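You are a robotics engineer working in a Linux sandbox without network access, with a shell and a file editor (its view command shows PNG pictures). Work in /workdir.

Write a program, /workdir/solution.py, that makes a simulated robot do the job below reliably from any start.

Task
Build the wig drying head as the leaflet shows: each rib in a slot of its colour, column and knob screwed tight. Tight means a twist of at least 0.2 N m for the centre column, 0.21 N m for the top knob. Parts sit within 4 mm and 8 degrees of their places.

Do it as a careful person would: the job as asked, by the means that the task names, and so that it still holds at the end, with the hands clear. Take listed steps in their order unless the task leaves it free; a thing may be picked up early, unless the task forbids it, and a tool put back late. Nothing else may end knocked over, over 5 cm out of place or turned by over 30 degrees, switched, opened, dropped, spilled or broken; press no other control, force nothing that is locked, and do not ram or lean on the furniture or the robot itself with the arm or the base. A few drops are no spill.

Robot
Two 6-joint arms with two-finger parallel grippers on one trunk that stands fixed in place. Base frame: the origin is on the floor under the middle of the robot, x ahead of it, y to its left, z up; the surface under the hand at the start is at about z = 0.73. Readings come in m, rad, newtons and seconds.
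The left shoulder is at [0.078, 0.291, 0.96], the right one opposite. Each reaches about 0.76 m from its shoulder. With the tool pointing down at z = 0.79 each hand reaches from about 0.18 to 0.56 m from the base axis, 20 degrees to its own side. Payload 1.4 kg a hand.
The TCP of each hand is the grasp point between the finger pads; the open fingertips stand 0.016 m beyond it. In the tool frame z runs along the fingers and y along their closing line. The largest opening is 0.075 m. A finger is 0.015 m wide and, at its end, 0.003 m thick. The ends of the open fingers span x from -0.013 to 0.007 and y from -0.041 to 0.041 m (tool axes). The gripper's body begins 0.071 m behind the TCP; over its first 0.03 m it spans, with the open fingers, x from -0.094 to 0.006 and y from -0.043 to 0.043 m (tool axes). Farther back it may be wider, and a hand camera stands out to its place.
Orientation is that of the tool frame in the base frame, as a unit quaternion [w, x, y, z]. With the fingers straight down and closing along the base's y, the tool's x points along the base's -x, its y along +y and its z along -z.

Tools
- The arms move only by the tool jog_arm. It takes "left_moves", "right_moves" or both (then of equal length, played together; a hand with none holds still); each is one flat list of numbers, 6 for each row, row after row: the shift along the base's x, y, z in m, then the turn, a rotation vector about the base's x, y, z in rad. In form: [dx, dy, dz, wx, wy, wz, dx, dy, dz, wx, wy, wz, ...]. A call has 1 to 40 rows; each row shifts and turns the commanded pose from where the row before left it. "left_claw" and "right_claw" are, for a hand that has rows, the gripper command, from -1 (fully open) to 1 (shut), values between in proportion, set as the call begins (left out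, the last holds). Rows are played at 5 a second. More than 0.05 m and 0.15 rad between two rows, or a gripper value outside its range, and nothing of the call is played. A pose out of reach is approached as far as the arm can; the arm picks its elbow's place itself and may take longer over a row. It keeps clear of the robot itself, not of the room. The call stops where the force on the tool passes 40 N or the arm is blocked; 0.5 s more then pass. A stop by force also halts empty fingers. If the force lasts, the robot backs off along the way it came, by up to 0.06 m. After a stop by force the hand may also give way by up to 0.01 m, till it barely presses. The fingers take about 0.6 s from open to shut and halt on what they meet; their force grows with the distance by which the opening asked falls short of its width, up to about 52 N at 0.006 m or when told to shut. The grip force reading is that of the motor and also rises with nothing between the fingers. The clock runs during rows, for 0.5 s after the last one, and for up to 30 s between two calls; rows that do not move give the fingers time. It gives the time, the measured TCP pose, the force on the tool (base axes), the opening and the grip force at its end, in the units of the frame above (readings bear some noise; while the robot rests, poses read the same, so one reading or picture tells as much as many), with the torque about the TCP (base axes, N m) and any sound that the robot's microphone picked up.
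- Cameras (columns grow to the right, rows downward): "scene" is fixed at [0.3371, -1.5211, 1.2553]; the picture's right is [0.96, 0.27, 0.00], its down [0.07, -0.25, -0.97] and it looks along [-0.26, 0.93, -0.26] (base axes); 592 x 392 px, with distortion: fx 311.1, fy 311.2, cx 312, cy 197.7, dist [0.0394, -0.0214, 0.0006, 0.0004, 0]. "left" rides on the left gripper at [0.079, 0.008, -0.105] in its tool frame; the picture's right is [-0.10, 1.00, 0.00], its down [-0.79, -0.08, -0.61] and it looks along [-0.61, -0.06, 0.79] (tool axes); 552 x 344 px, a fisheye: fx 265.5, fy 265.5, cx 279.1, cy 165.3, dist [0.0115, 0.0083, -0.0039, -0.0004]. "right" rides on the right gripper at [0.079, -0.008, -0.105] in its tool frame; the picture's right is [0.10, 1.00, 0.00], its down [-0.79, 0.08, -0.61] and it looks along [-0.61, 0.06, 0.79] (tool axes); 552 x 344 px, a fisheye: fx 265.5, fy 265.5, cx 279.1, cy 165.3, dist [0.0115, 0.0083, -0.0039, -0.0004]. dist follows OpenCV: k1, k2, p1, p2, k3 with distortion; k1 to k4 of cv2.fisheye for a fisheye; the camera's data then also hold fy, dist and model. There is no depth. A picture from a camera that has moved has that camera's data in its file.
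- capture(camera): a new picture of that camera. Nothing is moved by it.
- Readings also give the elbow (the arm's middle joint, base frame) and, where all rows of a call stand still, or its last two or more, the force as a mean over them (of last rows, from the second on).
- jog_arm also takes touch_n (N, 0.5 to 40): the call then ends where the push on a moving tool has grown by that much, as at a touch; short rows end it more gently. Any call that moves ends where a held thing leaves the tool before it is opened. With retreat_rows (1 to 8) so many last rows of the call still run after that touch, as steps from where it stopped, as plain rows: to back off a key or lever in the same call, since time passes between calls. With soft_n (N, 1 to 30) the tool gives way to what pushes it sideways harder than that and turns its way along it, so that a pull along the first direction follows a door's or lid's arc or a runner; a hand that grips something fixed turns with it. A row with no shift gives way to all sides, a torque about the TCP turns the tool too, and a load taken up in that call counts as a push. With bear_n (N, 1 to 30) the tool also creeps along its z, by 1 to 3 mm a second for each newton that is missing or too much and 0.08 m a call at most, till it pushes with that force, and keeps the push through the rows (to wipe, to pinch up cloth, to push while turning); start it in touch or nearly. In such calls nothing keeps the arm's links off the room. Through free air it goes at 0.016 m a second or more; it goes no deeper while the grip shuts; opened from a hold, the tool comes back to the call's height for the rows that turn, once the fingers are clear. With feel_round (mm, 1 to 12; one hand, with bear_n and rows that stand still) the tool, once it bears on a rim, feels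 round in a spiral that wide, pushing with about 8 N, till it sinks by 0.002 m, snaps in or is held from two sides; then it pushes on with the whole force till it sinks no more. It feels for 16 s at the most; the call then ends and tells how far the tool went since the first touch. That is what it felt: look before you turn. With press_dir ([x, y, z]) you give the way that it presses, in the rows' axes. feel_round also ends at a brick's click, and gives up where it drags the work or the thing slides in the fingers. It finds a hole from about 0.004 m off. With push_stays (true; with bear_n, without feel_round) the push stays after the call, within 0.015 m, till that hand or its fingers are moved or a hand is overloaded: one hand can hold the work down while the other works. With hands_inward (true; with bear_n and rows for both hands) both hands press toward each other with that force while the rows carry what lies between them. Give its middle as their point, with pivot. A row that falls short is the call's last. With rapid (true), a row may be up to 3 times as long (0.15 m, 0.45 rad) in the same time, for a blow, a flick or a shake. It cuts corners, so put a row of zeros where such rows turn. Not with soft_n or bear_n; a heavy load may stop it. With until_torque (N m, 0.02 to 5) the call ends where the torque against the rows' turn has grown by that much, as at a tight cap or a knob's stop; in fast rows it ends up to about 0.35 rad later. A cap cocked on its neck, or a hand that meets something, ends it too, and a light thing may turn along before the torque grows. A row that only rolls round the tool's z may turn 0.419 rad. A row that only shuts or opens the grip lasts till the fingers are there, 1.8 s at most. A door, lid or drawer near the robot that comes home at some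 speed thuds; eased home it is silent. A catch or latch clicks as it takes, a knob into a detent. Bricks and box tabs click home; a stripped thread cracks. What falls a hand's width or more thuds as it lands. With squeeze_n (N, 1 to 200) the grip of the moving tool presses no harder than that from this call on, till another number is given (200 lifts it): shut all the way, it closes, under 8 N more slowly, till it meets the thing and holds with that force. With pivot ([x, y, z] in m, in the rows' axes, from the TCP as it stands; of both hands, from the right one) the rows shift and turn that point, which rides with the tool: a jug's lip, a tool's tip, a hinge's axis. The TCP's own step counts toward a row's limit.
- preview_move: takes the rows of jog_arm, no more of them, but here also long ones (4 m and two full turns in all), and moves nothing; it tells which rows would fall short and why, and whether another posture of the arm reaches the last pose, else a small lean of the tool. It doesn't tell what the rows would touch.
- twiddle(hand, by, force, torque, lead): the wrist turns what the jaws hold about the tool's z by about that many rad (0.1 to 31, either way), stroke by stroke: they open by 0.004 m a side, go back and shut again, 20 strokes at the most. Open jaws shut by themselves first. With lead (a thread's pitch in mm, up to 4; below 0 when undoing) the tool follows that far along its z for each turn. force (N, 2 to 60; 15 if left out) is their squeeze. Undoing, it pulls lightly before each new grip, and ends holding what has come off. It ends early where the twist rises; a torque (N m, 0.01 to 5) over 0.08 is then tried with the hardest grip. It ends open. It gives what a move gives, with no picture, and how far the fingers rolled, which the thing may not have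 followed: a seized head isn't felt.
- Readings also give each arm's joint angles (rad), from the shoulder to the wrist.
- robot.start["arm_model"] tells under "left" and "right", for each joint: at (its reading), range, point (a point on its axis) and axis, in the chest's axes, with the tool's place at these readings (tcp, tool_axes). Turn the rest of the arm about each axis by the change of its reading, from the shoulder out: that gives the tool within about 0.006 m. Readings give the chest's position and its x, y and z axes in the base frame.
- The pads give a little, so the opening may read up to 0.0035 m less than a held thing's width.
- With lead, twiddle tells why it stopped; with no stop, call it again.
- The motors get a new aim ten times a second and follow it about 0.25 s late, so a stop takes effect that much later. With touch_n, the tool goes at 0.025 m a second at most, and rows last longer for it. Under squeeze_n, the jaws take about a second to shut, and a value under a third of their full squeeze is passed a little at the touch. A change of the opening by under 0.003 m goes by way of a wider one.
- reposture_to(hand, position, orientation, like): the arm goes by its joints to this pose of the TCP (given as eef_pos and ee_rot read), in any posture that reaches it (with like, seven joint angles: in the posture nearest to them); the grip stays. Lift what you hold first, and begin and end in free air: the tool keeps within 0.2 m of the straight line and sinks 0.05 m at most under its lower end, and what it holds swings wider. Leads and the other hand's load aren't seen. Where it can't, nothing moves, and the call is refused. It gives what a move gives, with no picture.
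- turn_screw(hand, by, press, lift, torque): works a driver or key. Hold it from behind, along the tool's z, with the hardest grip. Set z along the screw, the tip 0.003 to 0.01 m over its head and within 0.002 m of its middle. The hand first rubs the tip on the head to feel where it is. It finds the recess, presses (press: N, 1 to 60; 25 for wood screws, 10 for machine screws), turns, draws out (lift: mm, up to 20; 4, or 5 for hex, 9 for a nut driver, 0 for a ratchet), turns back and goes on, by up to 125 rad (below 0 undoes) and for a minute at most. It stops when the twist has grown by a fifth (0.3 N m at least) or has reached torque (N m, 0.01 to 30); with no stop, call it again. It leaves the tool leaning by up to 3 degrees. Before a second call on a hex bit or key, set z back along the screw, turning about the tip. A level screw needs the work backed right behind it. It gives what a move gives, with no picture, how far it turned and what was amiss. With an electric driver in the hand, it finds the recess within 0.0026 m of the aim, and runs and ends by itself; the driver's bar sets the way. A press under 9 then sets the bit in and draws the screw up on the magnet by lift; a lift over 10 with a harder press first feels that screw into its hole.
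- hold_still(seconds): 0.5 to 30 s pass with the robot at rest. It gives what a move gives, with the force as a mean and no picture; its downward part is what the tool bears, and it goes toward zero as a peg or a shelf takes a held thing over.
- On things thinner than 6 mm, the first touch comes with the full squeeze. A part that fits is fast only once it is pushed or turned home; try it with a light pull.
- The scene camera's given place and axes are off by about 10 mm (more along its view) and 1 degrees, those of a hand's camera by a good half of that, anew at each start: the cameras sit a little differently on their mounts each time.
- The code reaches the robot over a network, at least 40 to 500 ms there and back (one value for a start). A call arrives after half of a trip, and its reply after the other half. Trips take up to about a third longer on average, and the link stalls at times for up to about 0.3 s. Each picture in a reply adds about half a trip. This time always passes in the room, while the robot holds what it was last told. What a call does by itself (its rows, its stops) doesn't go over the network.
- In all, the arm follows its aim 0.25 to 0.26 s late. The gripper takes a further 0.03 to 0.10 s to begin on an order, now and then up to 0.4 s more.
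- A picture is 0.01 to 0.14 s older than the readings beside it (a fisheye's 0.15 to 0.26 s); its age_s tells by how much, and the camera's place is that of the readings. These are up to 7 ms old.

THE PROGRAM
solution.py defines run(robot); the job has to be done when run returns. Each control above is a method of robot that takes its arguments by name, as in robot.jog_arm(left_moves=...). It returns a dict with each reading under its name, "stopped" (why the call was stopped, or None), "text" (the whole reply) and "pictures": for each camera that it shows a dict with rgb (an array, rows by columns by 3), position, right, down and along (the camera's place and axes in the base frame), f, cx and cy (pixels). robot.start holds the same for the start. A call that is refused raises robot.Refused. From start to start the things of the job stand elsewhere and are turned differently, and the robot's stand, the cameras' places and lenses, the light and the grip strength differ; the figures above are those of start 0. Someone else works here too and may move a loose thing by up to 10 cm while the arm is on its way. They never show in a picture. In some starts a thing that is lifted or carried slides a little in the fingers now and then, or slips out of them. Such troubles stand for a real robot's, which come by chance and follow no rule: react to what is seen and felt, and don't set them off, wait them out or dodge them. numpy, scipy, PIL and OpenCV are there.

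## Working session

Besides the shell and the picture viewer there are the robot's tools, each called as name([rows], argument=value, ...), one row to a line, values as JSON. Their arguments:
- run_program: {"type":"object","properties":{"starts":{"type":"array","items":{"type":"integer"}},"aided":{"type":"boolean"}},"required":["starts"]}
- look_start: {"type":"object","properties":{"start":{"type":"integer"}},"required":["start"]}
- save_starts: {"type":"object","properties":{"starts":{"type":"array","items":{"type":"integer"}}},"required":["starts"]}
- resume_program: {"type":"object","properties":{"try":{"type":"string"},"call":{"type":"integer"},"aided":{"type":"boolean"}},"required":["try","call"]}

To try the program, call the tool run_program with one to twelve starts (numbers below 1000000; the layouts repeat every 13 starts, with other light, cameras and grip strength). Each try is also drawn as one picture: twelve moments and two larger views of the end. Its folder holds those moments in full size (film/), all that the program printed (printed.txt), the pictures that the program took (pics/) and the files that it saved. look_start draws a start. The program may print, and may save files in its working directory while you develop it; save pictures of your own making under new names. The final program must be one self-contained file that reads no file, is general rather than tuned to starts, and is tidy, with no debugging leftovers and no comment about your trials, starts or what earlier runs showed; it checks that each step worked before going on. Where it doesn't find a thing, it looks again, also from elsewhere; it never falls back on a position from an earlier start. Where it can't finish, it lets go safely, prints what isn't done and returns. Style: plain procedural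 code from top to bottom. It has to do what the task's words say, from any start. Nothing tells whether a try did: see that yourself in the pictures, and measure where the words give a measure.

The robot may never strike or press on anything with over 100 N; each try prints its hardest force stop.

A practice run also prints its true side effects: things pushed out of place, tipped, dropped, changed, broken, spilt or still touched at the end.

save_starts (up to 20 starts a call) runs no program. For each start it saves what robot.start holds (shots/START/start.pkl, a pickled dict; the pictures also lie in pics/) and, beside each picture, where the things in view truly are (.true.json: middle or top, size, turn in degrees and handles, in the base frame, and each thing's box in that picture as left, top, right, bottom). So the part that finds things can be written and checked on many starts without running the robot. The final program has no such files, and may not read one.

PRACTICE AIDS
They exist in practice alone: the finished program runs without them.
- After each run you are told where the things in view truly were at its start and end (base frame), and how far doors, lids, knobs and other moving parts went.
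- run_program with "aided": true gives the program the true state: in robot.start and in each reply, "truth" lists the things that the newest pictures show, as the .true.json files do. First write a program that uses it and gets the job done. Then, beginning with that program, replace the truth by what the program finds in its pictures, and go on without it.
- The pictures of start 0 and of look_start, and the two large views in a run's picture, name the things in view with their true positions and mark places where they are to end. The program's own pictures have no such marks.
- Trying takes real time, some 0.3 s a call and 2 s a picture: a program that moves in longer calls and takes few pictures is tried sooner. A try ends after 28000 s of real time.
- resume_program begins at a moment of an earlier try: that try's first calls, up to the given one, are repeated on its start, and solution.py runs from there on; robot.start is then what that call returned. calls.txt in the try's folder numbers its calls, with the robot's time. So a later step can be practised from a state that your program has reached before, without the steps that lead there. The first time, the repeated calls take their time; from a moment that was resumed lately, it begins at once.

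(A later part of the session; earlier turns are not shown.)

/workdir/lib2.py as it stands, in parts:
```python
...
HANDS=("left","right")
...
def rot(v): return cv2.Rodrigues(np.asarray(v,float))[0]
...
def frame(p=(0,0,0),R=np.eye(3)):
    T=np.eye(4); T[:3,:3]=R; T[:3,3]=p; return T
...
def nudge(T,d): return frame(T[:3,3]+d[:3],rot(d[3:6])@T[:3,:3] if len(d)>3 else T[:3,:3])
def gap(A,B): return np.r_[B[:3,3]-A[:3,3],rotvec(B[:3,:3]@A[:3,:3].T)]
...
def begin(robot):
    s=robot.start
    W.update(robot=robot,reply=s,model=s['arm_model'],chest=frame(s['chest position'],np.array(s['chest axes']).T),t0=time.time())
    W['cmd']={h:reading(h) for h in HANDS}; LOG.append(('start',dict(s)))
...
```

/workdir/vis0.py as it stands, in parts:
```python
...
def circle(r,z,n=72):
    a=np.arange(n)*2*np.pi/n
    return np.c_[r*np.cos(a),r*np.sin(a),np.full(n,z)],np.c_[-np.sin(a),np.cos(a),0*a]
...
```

View /workdir/v/a.png

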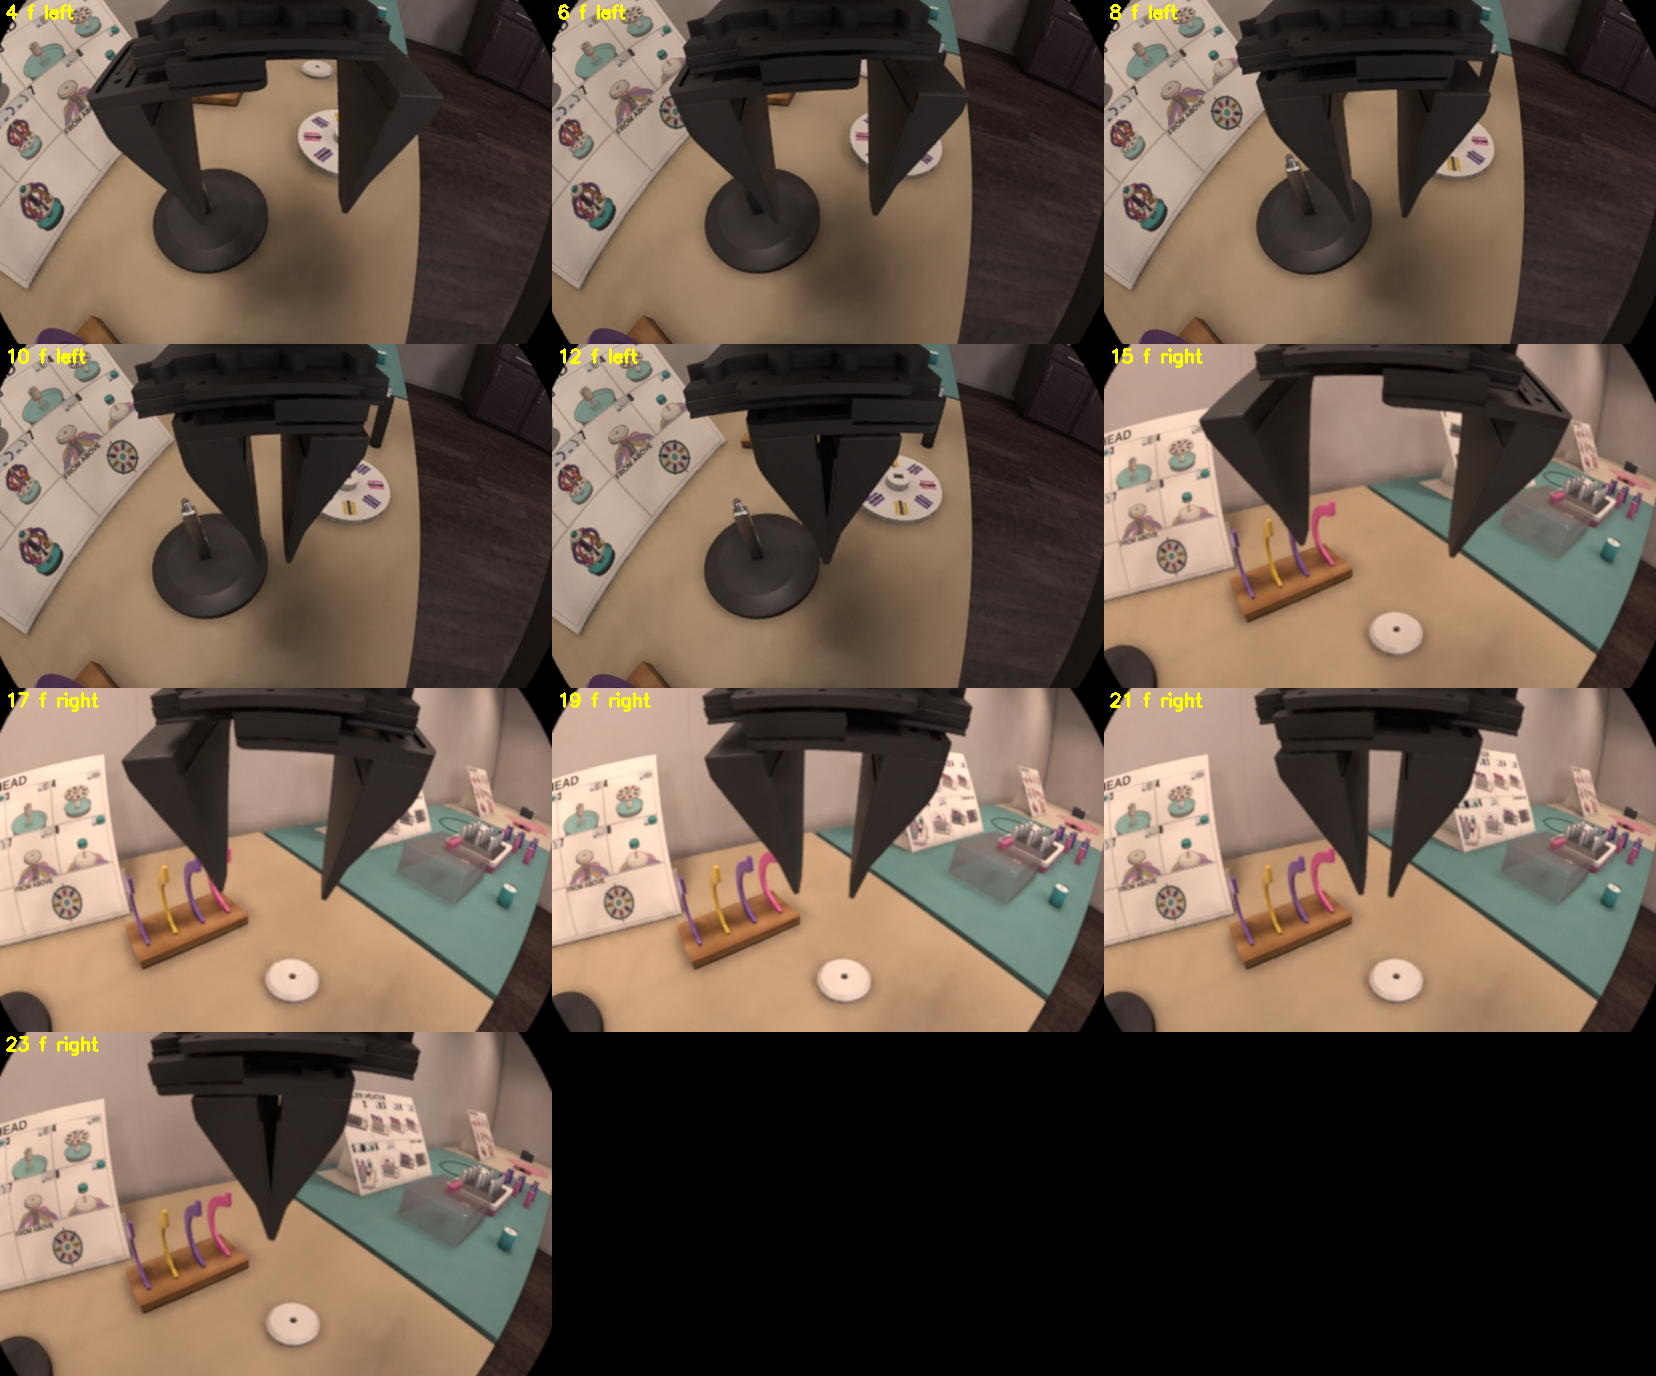

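```bash
cd /workdir; cat > vis1.py <<'E'
from lib2 import *
from scipy.spatial import ConvexHull
MM=1e-3
inv=np.linalg.inv
def unit(v): return v/(np.linalg.norm(v,axis=-1,keepdims=True)+1e-12)
def put(T,P): return P@T[:3,:3].T+T[:3,3]
def stand(x,y,z,yaw=0): return frame([x,y,z],rot([0,0,np.radians(yaw)]))
# ---- shapes
def piece(kind,colour,outline,half=0,mute=()):
    o=np.array(outline,float); low=o.min(0)-1
    grid=np.zeros((np.ptp(o,axis=0)*4+9).astype(int)[::-1],np.uint8)
    cv2.fillPoly(grid,[np.round((o-low)*4).astype(np.int32)],1)
    o=o*MM; side=np.roll(o,-1,0)-o; length=np.linalg.norm(side,axis=1); out=unit(side)[:,::-1]*[1,-1]
    E=[]
    for i in range(len(o)):
        if i in mute: continue
        if kind=='round':
            if o[i,0]<=0 or out[i-1,0]*out[i,1]-out[i-1,1]*out[i,0]<.05: continue
            n=int(np.clip(o[i,0]*2500,16,110)); a=np.arange(n)*2*np.pi/n; c,s=np.cos(a),np.sin(a)
            spin=lambda v:np.c_[v[0]*c,v[0]*s,np.full(n,v[1])]
            E.append(np.c_[spin(o[i]),-s,c,0*a,spin(out[i-1]),spin(out[i]),np.tile([length[i-1],length[i]],(n,1))])
        else:
            lift=lambda v,y=0:np.array([v[0],y,v[1]])
            for s in(-1,1):
                E.append(line(lift(o[i],s*half*MM),lift(o[i]+side[i],s*half*MM),lift(out[i]),[0,s,0],2*half*MM,.01))
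            if out[i-1,0]*out[i,1]-out[i-1,1]*out[i,0]>.7:
                E.append(line(lift(o[i],-half*MM),lift(o[i],half*MM),lift(out[i-1]),lift(out[i]),length[i-1],length[i]))
    walls=[(o[i],o[i]+side[i]) for i in range(len(o)) if kind=='round' and out[i,0]>.95 and i not in mute]
    return dict(kind=kind,colour=colour,grid=grid,low=low,half=half*MM,edges=np.vstack(E),walls=walls,reach=np.hypot(np.linalg.norm(o,axis=1).max(),half*MM))
def line(a,b,n1,n2,w1=.01,w2=.01,step=.003):
    a,b=np.array(a,float),np.array(b,float); n=max(1,round(np.linalg.norm(b-a)/step))
    return np.c_[a+(b-a)*((np.arange(n)+.5)/n)[:,None],np.tile(np.r_[unit(b-a),n1,n2,w1,w2],(n,1))]
def marks(colour,lines):
    "lines that always show: (from, to, direction away from the colour)"
    return dict(kind='marks',colour=colour,edges=np.vstack([line(np.multiply(a,MM),np.multiply(b,MM),n,n) for a,b,n in lines]),walls=[])
def hull(points):
    P=np.array(points)*MM
    return dict(kind='hull',planes=ConvexHull(P).equations,reach=np.linalg.norm(P,axis=1).max())
def inside(p,P):
    if p['kind']=='hull': return (P@p['planes'][:,:3].T+p['planes'][:,3]).max(-1)<0
    a=np.hypot(P[...,0],P[...,1]) if p['kind']=='round' else P[...,0]; h,w=p['grid'].shape
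    hit=p['grid'][np.clip((P[...,2]/MM-p['low'][1])*4+.5,0,h-1).astype(int),np.clip((a/MM-p['low'][0])*4+.5,0,w-1).astype(int)]>0
    return hit if p['kind']=='round' else hit&(np.abs(P[...,1])<p['half'])
def hidden(bodies,eye,P):
    out=np.zeros(len(P),bool); d=unit(eye-P); s=np.arange(.002,np.linalg.norm(eye-P,axis=1).max(),.0022)
    for b in bodies:
        Ti=inv(b['T']); Q=put(Ti,P); D=d@Ti[:3,:3].T; far=np.linalg.norm(eye-P,axis=1)-.02
        for p in b.get('shape',()):
            if p['kind']=='marks': continue
            t=-(Q*D).sum(1); near=~out&(np.linalg.norm(Q+np.maximum(t,0)[:,None]*D,axis=1)<p['reach'])
            if not near.any(): continue
            ss=s[(s>t[near].min()-p['reach'])&(s<t[near].max()+p['reach'])]
            if len(ss): out[near]=(inside(p,Q[near,None]+ss[:,None]*D[near,None])&(ss<far[near,None])).any(1)
    return out
# ---- pictures
CHROMA={'teal':(-.85,.2,.4),'purple':(.22,.68,.24),'pink':(.62,.53,.24),'yellow':(.1,-.7,.3),'wood':(.18,-.19,.12),'white':(-.05,.15,.13)}
GAMMA=1.0
def view_of(pic,white=None):
    u,_,v=np.linalg.svd(np.array([pic['right'],pic['down'],pic['along']]).T)
    img=cv2.GaussianBlur((pic['rgb'].astype(np.float32)/255)**GAMMA,(0,0),.6)
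    return dict(img=img,rgb=pic['rgb'],told=frame(pic['position'],u@v),f=np.array([pic['f'],pic['fy']]),c=np.array([pic['cx'],pic['cy']]),k=pic['dist'],white=white)
def bend(view,a):
    k=view['k']; t=a*a; return 1+t*(k[0]+t*(k[1]+t*(k[2]+t*k[3])))
def project(view,P):
    T=view['camera']['T']; X=(P-T[:3,3])@T[:3,:3]
    r=np.hypot(X[...,0],X[...,1])+1e-12; a=np.arctan2(r,X[...,2])
    return X[...,:2]*(a*bend(view,a)/r)[...,None]*view['f']+view['c']
def rays(view,uv):
    m=(np.asarray(uv,float)-view['c'])/view['f']; d=np.linalg.norm(m,axis=-1)+1e-12; a=d
    for _ in range(6): a=d/bend(view,a)
    return np.concatenate([m*(np.sin(a)/d)[...,None],np.cos(a)[...,None]],-1)@view['camera']['T'][:3,:3].T
def on_level(view,uv,z):
    eye=view['camera']['T'][:3,3]; d=rays(view,uv)
    return eye+d*((z-eye[2])/np.minimum(d[...,2],-1e-3))[...,None]
def sample(img,uv):
    m=uv.reshape(len(uv),-1,2).astype(np.float32)
    return cv2.remap(img,m[...,0],m[...,1],cv2.INTER_LINEAR,borderMode=cv2.BORDER_REPLICATE).reshape(uv.shape[:-1]+img.shape[2:])
def likeness(view,colour):
    if colour not in view:
        c=np.log((view['img']**(1/GAMMA)+.01)/view['white']); u,w,light=c[...,0]-c[...,1],c[...,2]-c[...,1],np.exp(c.mean(2))
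        if colour=='any': m=np.ones_like(u)
        elif colour=='black': m=np.clip((.75-light)/.25,0,1)*np.exp(-((u+.07)**2+(w-.19)**2)**2/.3**4)
        else:
            a,b,s=CHROMA[colour]; m=np.exp(-((u-a)**2+(w-b)**2)**2/(1.5*s)**4)*np.clip((light-(.42 if colour=='white' else .08))/.12,0,1)
        view[colour]=m.astype(np.float32)
    return view[colour]
def outline(view,body,bodies):
    "the edge points of a body that the view shows"
    eye=view['camera']['T'][:3,3]; e=put(inv(body['T']),eye); out=[]
    for p in body['shape']:
        if 'edges' not in p: continue
        E=[p['edges']]
        for a,b in p['walls']:
            for s in(-1,1):
                t=np.arctan2(e[1],e[0])+s*np.arccos(min(1,a[0]/np.hypot(*e[:2]))); n=np.array([np.cos(t),np.sin(t),0])
                E.append(line(n*a[0]+[0,0,a[1]],n*b[0]+[0,0,b[1]],n,n))
        E=np.vstack(E); P=E[:,:3]; v=unit(e-P); dist=np.linalg.norm(e-P,axis=1)
        face=np.c_[(E[:,6:9]*v).sum(1),(E[:,9:12]*v).sum(1)]; plain=(E[:,6:9]==E[:,9:12]).all(1)
        px=np.where(face>0,face*E[:,12:14]/dist[:,None]*view['f'][0],99).min(1)
        crease=(face>0).all(1)&~plain
        weight=np.where(plain,1,np.where(crease,.5*(px>3),np.where(px>2.5,1,.4)*(face>0).any(1)))
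        keep=weight>0; R=body['T'][:3,:3]
        P,t,o=P[keep],E[keep,3:6],unit(E[keep,6:9]+E[keep,9:12]); Pw=put(body['T'],P)
        uv=project(view,Pw); along=(project(view,Pw+t@R.T*MM)-uv); n=unit(along)[:,::-1]*[1,-1]
        n*=np.sign(((project(view,Pw+o@R.T*MM)-uv)*n).sum(1))[:,None]
        h,w=view['img'].shape[:2]
        ok=(uv>3).all(1)&(uv<[w-4,h-4]).all(1)&(np.linalg.norm((uv-view['c'])/view['f'],axis=1)<1.1)&(np.linalg.norm(along,axis=1)*dist[keep]>.25*MM*view['f'][0])
        if ok.any(): ok[ok]=~hidden(bodies,eye,(Pw+o@R.T*.0006)[ok])
        if ok.any(): out.append(dict(P=P[ok],n=n[ok],weight=weight[keep][ok],colour=p['colour'],body=body,view=view))
    return out
def contrast(a,b):
    c=np.linalg.norm(a-b,axis=-1)/((a+b).mean(-1)+.1**GAMMA)
    return c*c/(c*c+.012*GAMMA**2)
def best_shift(sets,reach):
    g=np.arange(-reach,reach+.1,1.5); S=np.stack(np.meshgrid(g,g),-1).reshape(-1,2); score=0
    for s in sets:
        v=s['view']; k=slice(None,None,1+len(s['P'])//90); uv=project(v,put(s['body']['T'],s['P'][k]))+S[:,None]; n=s['n'][k]*2
        m=likeness(v,s['colour']); mi=sample(m,uv-n); 
        both=contrast(sample(v['img'],uv-n),sample(v['img'],uv+n))*(mi if s['colour']!='any' else .5)*(1-.5*sample(m,uv+n)*(s['colour']!='any'))
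        score=score+both@s['weight'][k]*k.step
    return S[np.argmax(score*(1-.15*(S**2).sum(1)/reach**2))]
def match(s,reach):
    v=s['view']; uv=project(v,put(s['body']['T'],s['P'])); n=s['n']; t=n[:,::-1]*[.7,-.7]
    g=np.arange(-reach-1.5,reach+1.6,.5); at=uv[:,None]+g[:,None]*n[:,None]
    I=sum(sample(v['img'],at+k*t[:,None]) for k in(-1,0,1))/3
    step=np.linalg.norm(I[:,4:]-I[:,:-4],axis=-1); g=g[3:-3]
    peak=(step[:,1:-1]>=step[:,:-2])&(step[:,1:-1]>step[:,2:])
    good=peak*contrast(I[:,5:-1],I[:,1:-5])*(.1+.9*sample(likeness(v,s['colour']),at[:,3:-3]-1.8*n[:,None]))
    k=np.argmax(good*np.exp(-.5*(g/reach)**2),1); i=np.arange(len(k)); a,b,c=step[i,k],step[i,k+1],step[i,k+2]
    s['hit']=uv+(g[k]+.25*(a-c)/np.minimum(a-2*b+c,-1e-6)*peak[i,k])[:,None]*n; s['good']=good[i,k]
def body(T,shape=(),shift=0,turn=0,parent=None):
    "shift (mm) and turn (degrees): how unsure the pose is, in the body's own axes"
    return dict(T=T,shape=shape,parent=parent,guess=T if parent is None else inv(parent['T'])@T,
                doubt=np.r_[np.ones(3)*shift*MM,np.radians(np.ones(3)*turn)]+1e-6)
def solve(sets,bodies,spread):
    at={id(b):6*i for i,b in enumerate(bodies)}; N=6*len(bodies); H=np.zeros((N,N)); g=np.zeros(N)
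    count={}
    for s in sets: key=id(s['view']),id(s['body']); count[key]=count.get(key,0)+s['weight'].sum()
    for s in sets:
        v=s['view']; P=put(s['body']['T'],s['P']); uv=project(v,P); r=((uv-s['hit'])*s['n']).sum(1); s['miss']=r
        G=((project(v,P[:,None]+np.eye(3)*1e-5)-uv[:,None])*s['n'][:,None]).sum(2)/1e-5; J=np.zeros((len(P),N))
        for b,sign in((s['body'],1),(v['camera'],-1)): J[:,at[id(b)]:at[id(b)]+6]=sign*np.c_[G,np.cross(P-b['T'][:3,3],G)]
        w=s['weight']*s['good']/(1+(r/spread)**2)**2/spread**2/(1+count[id(v),id(s['body'])]/60)
        H+=J.T@(J*w[:,None]); g+=J.T@(w*r)
    for b in bodies:
        i=at[id(b)]; up=b['parent']; A=b['guess'] if up is None else up['T']@b['guess']
        J=np.zeros((6,N)); J[:,i:i+6]=np.eye(6)
        if up is not None:
            j=at[id(up)]; J[:,j:j+6]=-np.eye(6); J[:3,j+3:j+6]=-np.cross(np.eye(3),A[:3,3]-up['T'][:3,3]).T
        S=np.kron(np.eye(2),A[:3,:3].T)/b['doubt'][:,None]; J=S@J
        H+=J.T@J; g+=J.T@S@gap(A,b['T'])
    C=inv(H)
    for b in bodies: i=at[id(b)]; b['T']=nudge(b['T'],-(C@g)[i:i+6]); b['sd']=np.sqrt(np.diag(C)[i:i+6])
def fit(views,things,others=(),search=24,reaches=(6,4,2.5,2)):
    bodies=[v['camera'] for v in views]+list(things); scene=bodies+list(others)
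    find=lambda:[s for v in views for b in things for s in outline(v,b,scene)]
    sets=find()
    if search and sets:
        for v in views:
            for held in(False,True):
                group=[s for s in sets if s['view'] is v and (s['body']['parent'] is not None)==held]
                if not group: continue
                d=best_shift(group,search)
                for s in group: s['hit']=project(v,put(s['body']['T'],s['P']))+d; s['good']=1
        for spread in(40,6,3): solve(sets,bodies,spread)
    for i,reach in enumerate(reaches):
        if i in(0,2) and(search or i): sets=find()
        for s in sets: match(s,reach)
        for _ in range(2): solve(sets,bodies,max(.6,reach*.4-.3))
    for b in things:
        own=[s for s in sets if s['body'] is b]; b['seen']=sum(s['weight'].sum() for s in own)
        b['support']=sum((s['weight']*s['good']*(np.abs(s['miss'])<1)).sum() for s in own)/max(b['seen'],1)
    return sets
def draw(view,sets,sc=2,box=None,name=None):
    im=cv2.resize(view['rgb'][:,:,::-1],None,fx=sc,fy=sc,interpolation=cv2.INTER_CUBIC)
    for s in sets:
        if s['view'] is not view: continue
        uv=project(view,put(s['body']['T'],s['P'])); ok=(s['good']>.3)&(np.abs(s['miss'])<1) if 'miss' in s else np.ones(len(uv),bool)
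        for u,o in zip(uv,ok): cv2.circle(im,tuple(((u+.5)*sc*16-8).astype(int)),int(7*sc**.7),(0,255,0) if o else (0,0,255),-1,cv2.LINE_AA,4)
    im=im[::-1,::-1].copy()
    if box is not None: im=im[int(box[1]*sc):int((box[1]+box[3])*sc),int(box[0]*sc):int((box[0]+box[2])*sc)]
    if name: cv2.imwrite(name,im)
    return im
def tile(ims,cols,name='v/a.png'):
    h=max(i.shape[0] for i in ims); w=max(i.shape[1] for i in ims); c=np.zeros(((len(ims)+cols-1)//cols*h,cols*w,3),np.uint8)
    for k,i in enumerate(ims): c[k//cols*h:k//cols*h+i.shape[0],k%cols*w:k%cols*w+i.shape[1]]=i
    cv2.imwrite(name,c)
def table_colour(view):
    h,w=view['img'].shape[:2]; uv=np.stack(np.meshgrid(np.arange(60,w-60,3),np.arange(5,h//2,3)),-1).reshape(-1,2)
    c=view['img'][uv[:,1],uv[:,0]]**(1/GAMMA)+.01; l=np.log(c); ch=np.c_[l[:,0]-l[:,1],l[:,2]-l[:,1]]
    ok=(c.mean(1)>.3)&(ch[:,0]-ch[:,1]>.15)&(ch[:,0]-ch[:,1]<.9)
    return np.median(c[ok],0)
E
cat > geo.py <<'E'
from vis1 import *
G=dict(fr=72,fh=9,fr2=56,fh2=13,pa=4.5,pb=7,ph=98,sr=4,dr=80,dr0=74,dw=2,dh=18,dbr=16.5,dhr=8.6,slr=16,slhr=8.6,
 hr=71,hh=12,hbr=18,s0=36,s1=62,sw=2.8,c0=38,c1=62,cw0=4,cw1=9,cr=34,ch=7.6,cr2=26,chr=4.4,colr=12.5,colh=104,csr=4,kr=15)
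def shapes(g):
    S={}
    S['iron foot']=[piece('round','black',[(0,0),(g['fr'],0),(g['fr'],g['fh']),(g['fr2'],g['fh2']),(0,g['fh2'])],mute=(3,)),
        piece('flat','any',[(-g['pa'],13),(g['pa'],13),(g['pa'],g['ph']),(-g['pa'],g['ph'])],g['pb'],mute=(0,)),
        piece('round','any',[(0,98),(g['sr'],98),(g['sr'],110.5),(2.6,112),(0,112)],mute=(2,))]
    S['drip dish']=[piece('round','teal',[(g['dhr'],0),(g['dr0'],0),(g['dr'],18),(g['dr']-g['dw'],18),(g['dr0']-2,3),(g['dbr'],3),(g['dbr'],g['dh']),(g['dhr'],g['dh'])],mute=(0,3,5))]
    S['neck sleeve']=[piece('round','white',[(g['slhr'],0),(g['slr'],0),(g['slr'],40),(g['slhr'],40)],mute=(0,))]
    hub=[piece('round','white',[(0,0),(g['hr'],0),(g['hr'],g['hh']),(g['hbr'],g['hh']),(g['hbr'],26),(0,26)],mute=(3,))]
    for k,c in enumerate(['yellow','purple','pink','purple']*2):
        R=rot([0,0,k*np.pi/4]); z=g['hh']
        hub.append(marks(c,[l for s in(-1,1) for l in((R@[g['c0'],s*g['cw1'],z],R@[g['c1'],s*g['cw1'],z],R@[0,s,0]),(R@[g['c0'],s*g['cw0'],z],R@[g['c0'],s*g['cw1'],z],R@[-1,0,0]),(R@[g['c1'],s*g['cw0'],z],R@[g['c1'],s*g['cw1'],z],R@[1,0,0]))]))
    S['slotted hub']=hub
    S['centre column']=[piece('round','black',[(0,0),(g['colr'],0),(g['colr'],g['colh']),(0,g['colh'])]),piece('round','any',[(0,104),(g['csr'],104),(g['csr'],120.5),(2.6,122),(0,122)],mute=(2,))]
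    S['crown ring']=[piece('round','white',[(g['chr'],7),(31,7),(31,0),(g['cr'],0),(g['cr'],g['ch']),(g['cr2'],13),(g['chr'],13)],mute=(0,2))]
    S['top knob']=[piece('round','teal',[(0,0),(g['kr'],0),(g['kr'],18),(0,18)])]
    return S
MOUNT={h:frame([.079,.008*s,-.105],np.linalg.svd(M)[0]@np.linalg.svd(M)[2]) for h,s in(('left',1),('right',-1)) for M in[np.array([[-.1*s,1,0],[-.79,-.08*s,-.61],[-.61,-.06*s,.79]]).T]}
def load(run):
    L=pickle.load(open('runs/%s/log.pkl'%run,'rb')); V={}
    for i,(t,r) in enumerate(L):
        if len(r.get('pictures',{}))==1:
            (h,p),=r['pictures'].items()
            if h=='scene': continue
            v=view_of(p); v.update(hand=h,tag=t,state=r.get('state'),truth=r.get('truth'),camera=body(v['told'],(),8,2.5),i=i); V[i]=v
    for h in HANDS:
        c=[table_colour(v) for v in V.values() if v['hand']==h]
        for v in V.values():
            if v['hand']==h: v['white']=np.nanmedian(c,0)
    return L,V
def truth_body(t,S,shift=0):
    return body(stand(*t['centre'][:2],t['foot_top_z'][0],t['yaw']),S[t['name']],[shift,shift,0],[0,0,shift])
E
cat > t1.py <<'E'
from geo import *
S=shapes(G); ims=[]
for run in('009_start1','009_start2','009_start3'):
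    L,V=load(run)
    for i,v in V.items():
        if v['tag']!='cal': continue
        B=[truth_body(t,S) for t in v['truth'] if t['name'] in S]
        t0=time.time(); sets=fit([v],B); e=gap(v['told'],v['camera']['T'])
        print(run,i,v['hand'],np.round(e[:3]*1e3,1),np.round(np.degrees(e[3:]),2),['%.2f'%b['support'] for b in B if b['seen']>20],'%.2fs'%(time.time()-t0))
        if i in(2,3,12,17): ims.append(draw(v,sets,1))
tile(ims,3)
E
python3 t1.py
```

```text
009_start1 2 left [ 8.  -5.  -2.9] [1.51 1.41 2.27] ['0.71', '0.31', '0.01', '0.29'] 0.56s
009_start1 3 right [-1.1 -3.9  2.7] [ 1.87 -0.99  2.44] ['0.67', '0.18', '0.56', '0.33', '0.80'] 0.64s
009_start1 5 left [ 7.1 -3.6 -1.1] [0.77 2.15 2.13] ['0.78', '0.34', '0.05', '0.73'] 0.59s
009_start1 6 right [-1.5 -3.6  5.1] [ 0.73 -0.99  2.61] ['0.44', '0.33', '0.32', '0.06', '0.58'] 0.58s
009_start1 8 left [ 3.7 -3.8 -4.2] [ 0.89  1.51 -0.14] ['0.81', '0.11', '0.11', '0.07'] 0.59s
009_start1 9 right [1.3 2.8 3.7] [ 1.2  -0.55  0.97] ['0.26', '0.12', '0.05', '0.17', '0.07', '0.09'] 0.66s
009_start1 11 left [ 4.6 -3.1 -5.3] [ 0.03  2.46 -1.64] ['0.71', '0.06', '0.06', '0.07', '0.03'] 0.64s
009_start1 12 right [-3.7 -5.4  4.9] [ 2.11 -0.87  2.39] ['0.67', '0.57', '0.12', '0.80'] 0.65s
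009_start1 14 left [12.8  0.1 -2.9] [1.34 1.57 2.29] ['0.69', '0.47', '0.38', '0.76'] 0.57s
009_start1 15 right [1.1 1.6 0.8] [ 2.   -1.11  1.81] ['0.33', '0.07', '0.00', '0.28', '0.00'] 0.62s
009_start1 17 left [ 8.7 -2.1 -2.3] [1.37 1.59 2.15] ['0.28', '0.40', '0.13', '0.13', '0.15'] 0.62s
009_start1 18 right [-1.5 -1.1  6.7] [ 0.18 -0.83  0.11] ['0.09', '0.71'] 0.31s
009_start1 20 left [ 3.7  4.1 -1.1] [ 1.8   1.51 -0.28] ['0.72', '0.11', '0.05', '0.13', '0.07'] 0.61s
009_start1 21 right [-0.8 -2.9  0.7] [ 2.12 -1.09  2.01] ['0.53', '0.28', '0.19', '0.60', '0.31', '0.79'] 0.67s
009_start2 2 left [ 5.5  0.2 -0.7] [0.52 2.26 0.05] ['0.70', '0.39', '0.21', '0.25'] 0.59s
009_start2 3 right [3.4 8.3 6.7] [-0.86  1.37  0.8 ] ['0.11', '0.05', '0.09', '0.14', '0.71'] 0.64s
009_start2 5 left [ 5.5  3.1 -3. ] [ 0.6   2.63 -0.23] ['0.77', '0.36', '0.24', '0.76'] 0.56s
009_start2 6 right [-0.3  6.2  3.7] [-1.57  0.52  0.55] ['0.21', '0.03', '0.08', '0.21', '0.66'] 0.64s
009_start2 8 left [ 3.2 -0.6 -1.7] [ 0.71  2.73 -0.06] ['0.75', '0.35', '0.39', '0.69'] 0.57s
009_start2 9 right [-7.4  0.1 -1.5] [-1.75  0.39  1.01] ['0.63', '0.06', '0.06', '0.09', '0.05', '0.05', '0.00'] 0.74s
009_start2 11 left [ 5.2  1.7 -6.7] [-0.26  2.5  -2.35] ['0.79', '0.07', '0.09', '0.12', '0.02'] 0.62s
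009_start2 12 right [2.2 8.4 1.8] [-0.57  0.69  0.95] ['0.14', '0.07', '0.03', '0.72'] 0.58s
009_start2 14 left [ 7.9  4.9 -1.5] [0.4  2.03 0.06] ['0.72', '0.51', '0.40', '0.79'] 0.64s
009_start2 15 right [-3.3  1.1  3.2] [-2.31 -0.28  1.66] ['0.60', '0.12', '0.00', '0.09', '0.01'] 0.63s
009_start2 17 left [ 2.1 -2.7  3.3] [1.84 1.27 0.32] ['0.13', '0.62', '0.16', '0.28', '0.03'] 0.68s
009_start2 18 right [ 1.   2.3 -2.4] [-1.    1.46  0.87] ['0.30'] 0.15s
009_start2 20 left [ 3.4  2.1 -2.5] [ 1.04  2.62 -0.47] ['0.69', '0.27', '0.15', '0.32', '0.21'] 0.68s
009_start2 21 right [8.2 3.7 6. ] [-0.02  1.75  0.57] ['0.08', '0.03', '0.10', '0.12', '0.72', '0.00'] 0.67s
009_start3 2 left [ 4.6 -1.6 -3.5] [ 1.69 -1.06  1.67] ['0.66', '0.03', '0.04', '0.03'] 0.56s
009_start3 3 right [6.3 1.  3.9] [-0.17  0.98 -0.3 ] ['0.49', '0.73', '0.05', '0.04', '0.02'] 0.66s
009_start3 5 left [-3.  -2.5 -4.5] [ 2.63 -1.15 -0.55] ['0.07', '0.10', '0.28', '0.67'] 0.58s
009_start3 6 right [ 6.8 -7.4 -1. ] [0.57 1.24 1.2 ] ['0.60', '0.63', '0.08', '0.05', '0.06'] 0.61s
009_start3 8 left [-7.5 -6.4  1.3] [ 2.2  -0.59 -1.09] ['0.14', '0.09', '0.12', '0.60'] 0.59s
009_start3 9 right [5.  0.7 1.8] [-0.49  1.14 -0.5 ] ['0.30', '0.36', '0.07', '0.08', '0.10'] 0.60s
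009_start3 11 left [-4.6 -4.6  1.1] [ 1.62 -1.95  1.75] ['0.64', '0.07', '0.05', '0.06', '0.01'] 0.63s
009_start3 12 right [-2.5  0.6 -0.6] [-0.75  1.13 -2.53] ['0.25', '0.09', '0.34', '0.71'] 0.59s
009_start3 14 left [-5.3 -2.8 -4.9] [ 1.73  0.5  -0.54] ['0.10', '0.09', '0.35', '0.46'] 0.57s
009_start3 15 right [-1.4  1.5  5.7] [-2.4   1.14  0.24] ['0.05', '0.14', '0.08', '0.23'] 0.55s
009_start3 17 left [ 1.1 -4.  -2.3] [-0.75 -1.07 -0.01] ['0.33', '0.09', '0.06', '0.00', '0.16'] 0.61s
009_start3 18 right [-2.   1.2  0.7] [1.02 0.92 0.68] ['0.10', '0.21', '0.11', '0.28'] 0.48s
009_start3 20 left [-6.8 -1.9  0.7] [-0.71 -1.2  -0.38] ['0.26', '0.12', '0.07', '0.06', '0.18'] 0.62s
009_start3 21 right [4.3 1.1 2.9] [-0.31  0.37 -0.91] ['0.45', '0.44', '0.05', '0.07', '0.08', '0.01'] 0.62s
```

View /workdir/v/a.png

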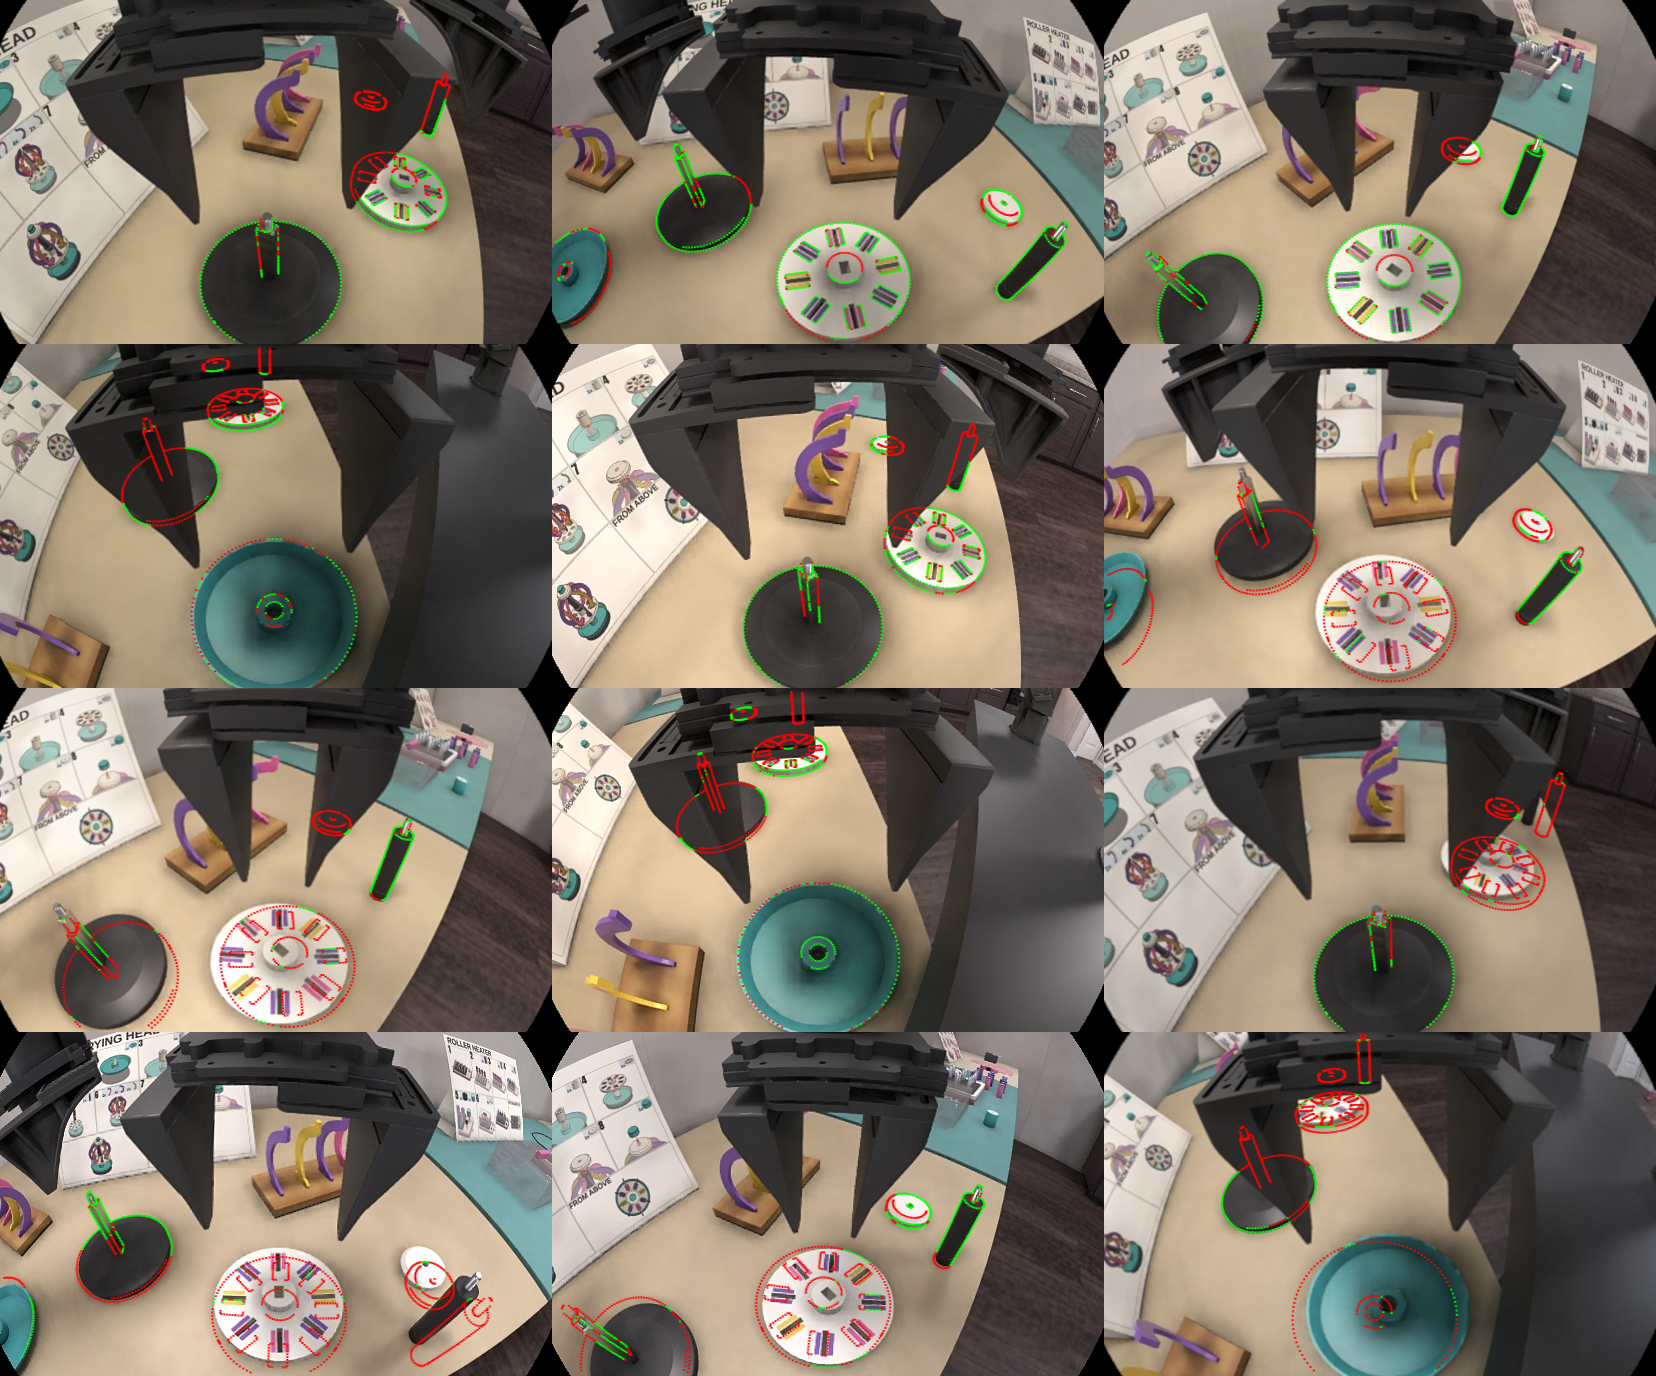

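```bash
cd /workdir; python3 - <<'E'
from geo import *
L,V=load('009_start1'); L2,V2=load('008_start0')
ims=[]
for v,box in((V[3],(70,40,400,190)),(V[12],(70,40,400,190))):
    im=cv2.resize(v['rgb'][::-1,::-1,::-1][box[1]:box[1]+box[3],box[0]:box[0]+box[2]],None,fx=4,fy=4,interpolation=cv2.INTER_CUBIC)
    im=(255*(im/255)**.6).astype(np.uint8)
    for x in range(80,470,20): cv2.putText(im,str(x),((x-box[0])*4-14,14),0,.45,(0,0,255),1); cv2.line(im,((x-box[0])*4+2,16),((x-box[0])*4+2,24),(0,0,255))
    for y in range(60,230,20): cv2.putText(im,str(y),(0,(y-box[1])*4+6),0,.45,(0,0,255),1)
    ims.append(im)
tile(ims,1)
E
```

```text
(no output)
```

View /workdir/v/a.png

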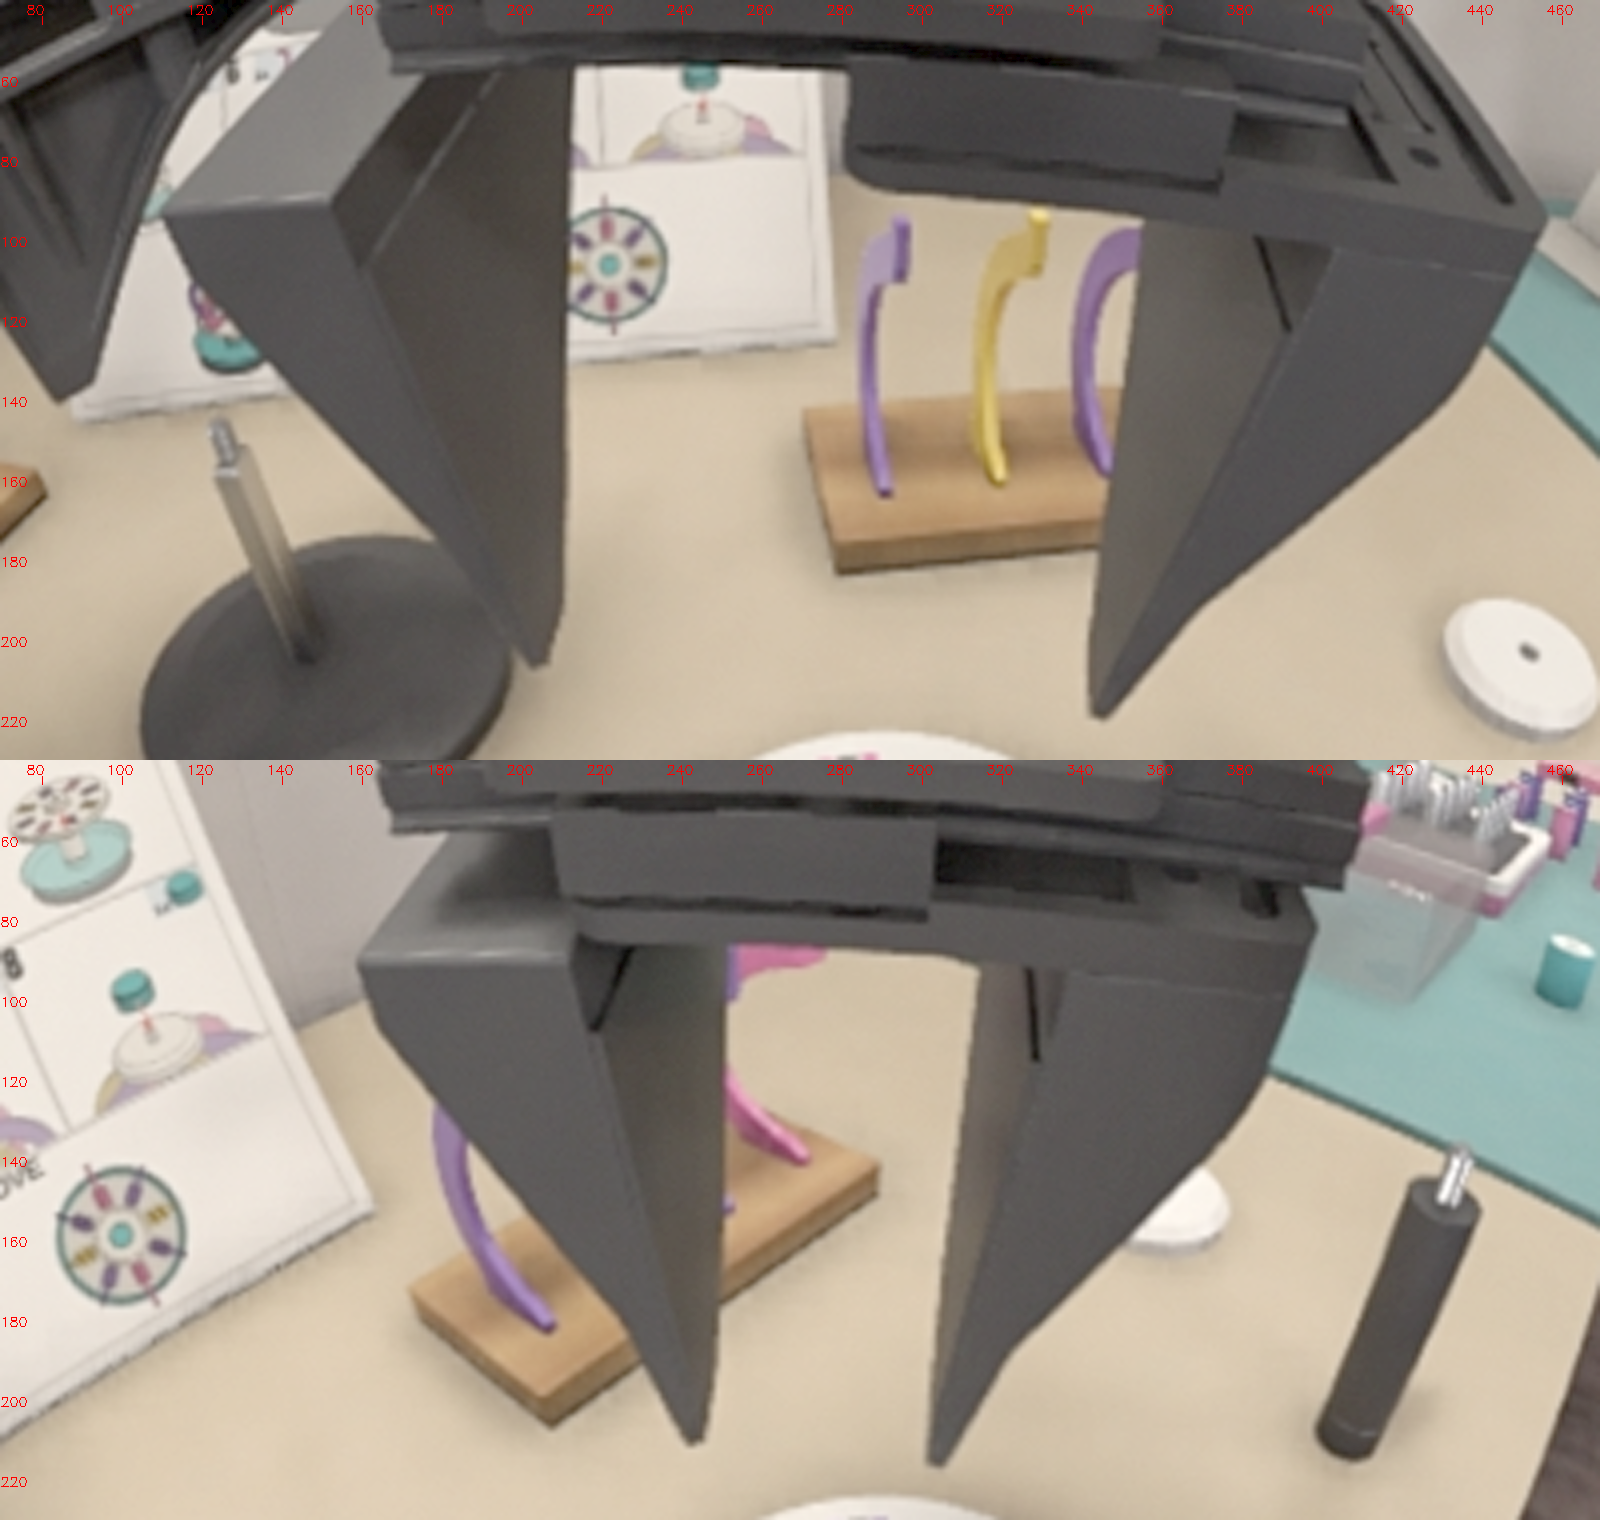

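```bash
cd /workdir; cat > t2.py <<'E'
from geo import *
from scipy.optimize import least_squares
np.set_printoptions(precision=1,suppress=True,linewidth=200)
L,V=load('009_start1'); v=V[3]; v['camera']['T']=MOUNT['right']
pts={1:[((111,93),(159,90)),((120.5,111),(164.5,106)),((186,183),(227,184)),((201.5,205.5),(241.5,210.5)),((206.5,205),(245.5,209.5)),((210.5,190),(248,192))],
-1:[((456,95),(398.5,82)),((432,138),(380,128)),((369,192),(322,188)),((347,219),(305.5,216)),((342.5,218),(301.5,215)),((342,200),(302,196))]}
for s,l in pts.items():
    for a,b in l:
        f=lambda X:np.r_[project(v,X*MM+[0,s*.0375,0])-([551,343]-np.array(a)),project(v,X*MM+[0,s*.015,0])-([551,343]-np.array(b))]
        r=least_squares(f,[0,0,0.]); print(s,r.x,r.fun)
for uv in((213,57),(211,130),(355,95),(348,150),(165,40),(168,58),(410,70),(281,80),(290,87)):
    d=rays(v,[551,343]-np.array(uv,float)); e=MOUNT['right'][:3,3]/MM
    print(uv,'at pad',e+d*((37.5*np.sign(d[1])-e[1])/d[1]),'at x=6',e+d*(6-e[0])/d[0])
E
python3 t2.py
```

```text
1 [  5.5  25.2 -55.6] [ 0.   0.3 -0.  -0.2]
1 [  0.9  28.3 -43.7] [ 0.1  2.2 -0.  -2. ]
1 [2.6 7.7 3.8] [-0.1  1.3  0.1 -1.3]
1 [ 9.   0.2 16.5] [ 0.  -0.4 -0.   0.4]
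1 [ 6.  -1.2 20.3] [ 0.  -0.3 -0.   0.3]
1 [-5.6 -0.7 21.1] [-0.1  0.7  0.1 -0.7]
-1 [  6.6 -25.8 -64.9] [-0.2  0.6  0.1 -0.6]
-1 [  6.  -25.3 -44. ] [-0.2  1.4  0.2 -1.4]
-1 [ 7.8 -8.9 -7.5] [-0.   0.2  0.  -0.2]
-1 [ 9.  -3.9 16.9] [-0.   0.1  0.  -0.1]
-1 [ 7.5 -1.9 18.7] [-0.   0.1  0.  -0.1]
-1 [-2.7 -1.5 16. ] [-0.   0.5  0.  -0.5]
(213, 57) at pad [-51.3  37.5 -39.7] at x=6 [  6.   17.5 -68.4]
(211, 130) at pad [-28.3  37.5  -5.2] at x=6 [  6.   23.  -37.1]
(355, 95) at pad [-29.4 -37.5 -34.4] at x=6 [  6.  -27.9 -57.5]
(348, 150) at pad [-15.6 -37.5  -9.9] at x=6 [  6.  -30.8 -31.7]
(165, 40) at pad [ -3.1  37.5 -71.5] at x=6 [  6.   32.4 -75.2]
(168, 58) at pad [ -2.2  37.5 -64.6] at x=6 [  6.   32.9 -68.7]
(410, 70) at pad [ 18.3 -37.5 -75.7] at x=6 [  6.  -43.5 -69.8]
(281, 80) at pad [-675.9   37.5  354. ] at x=6 [  6.   -3.6 -60.6]
(290, 87) at pad [-2197.8    37.5  1355.4] at x=6 [  6.   -6.5 -58.2]
```

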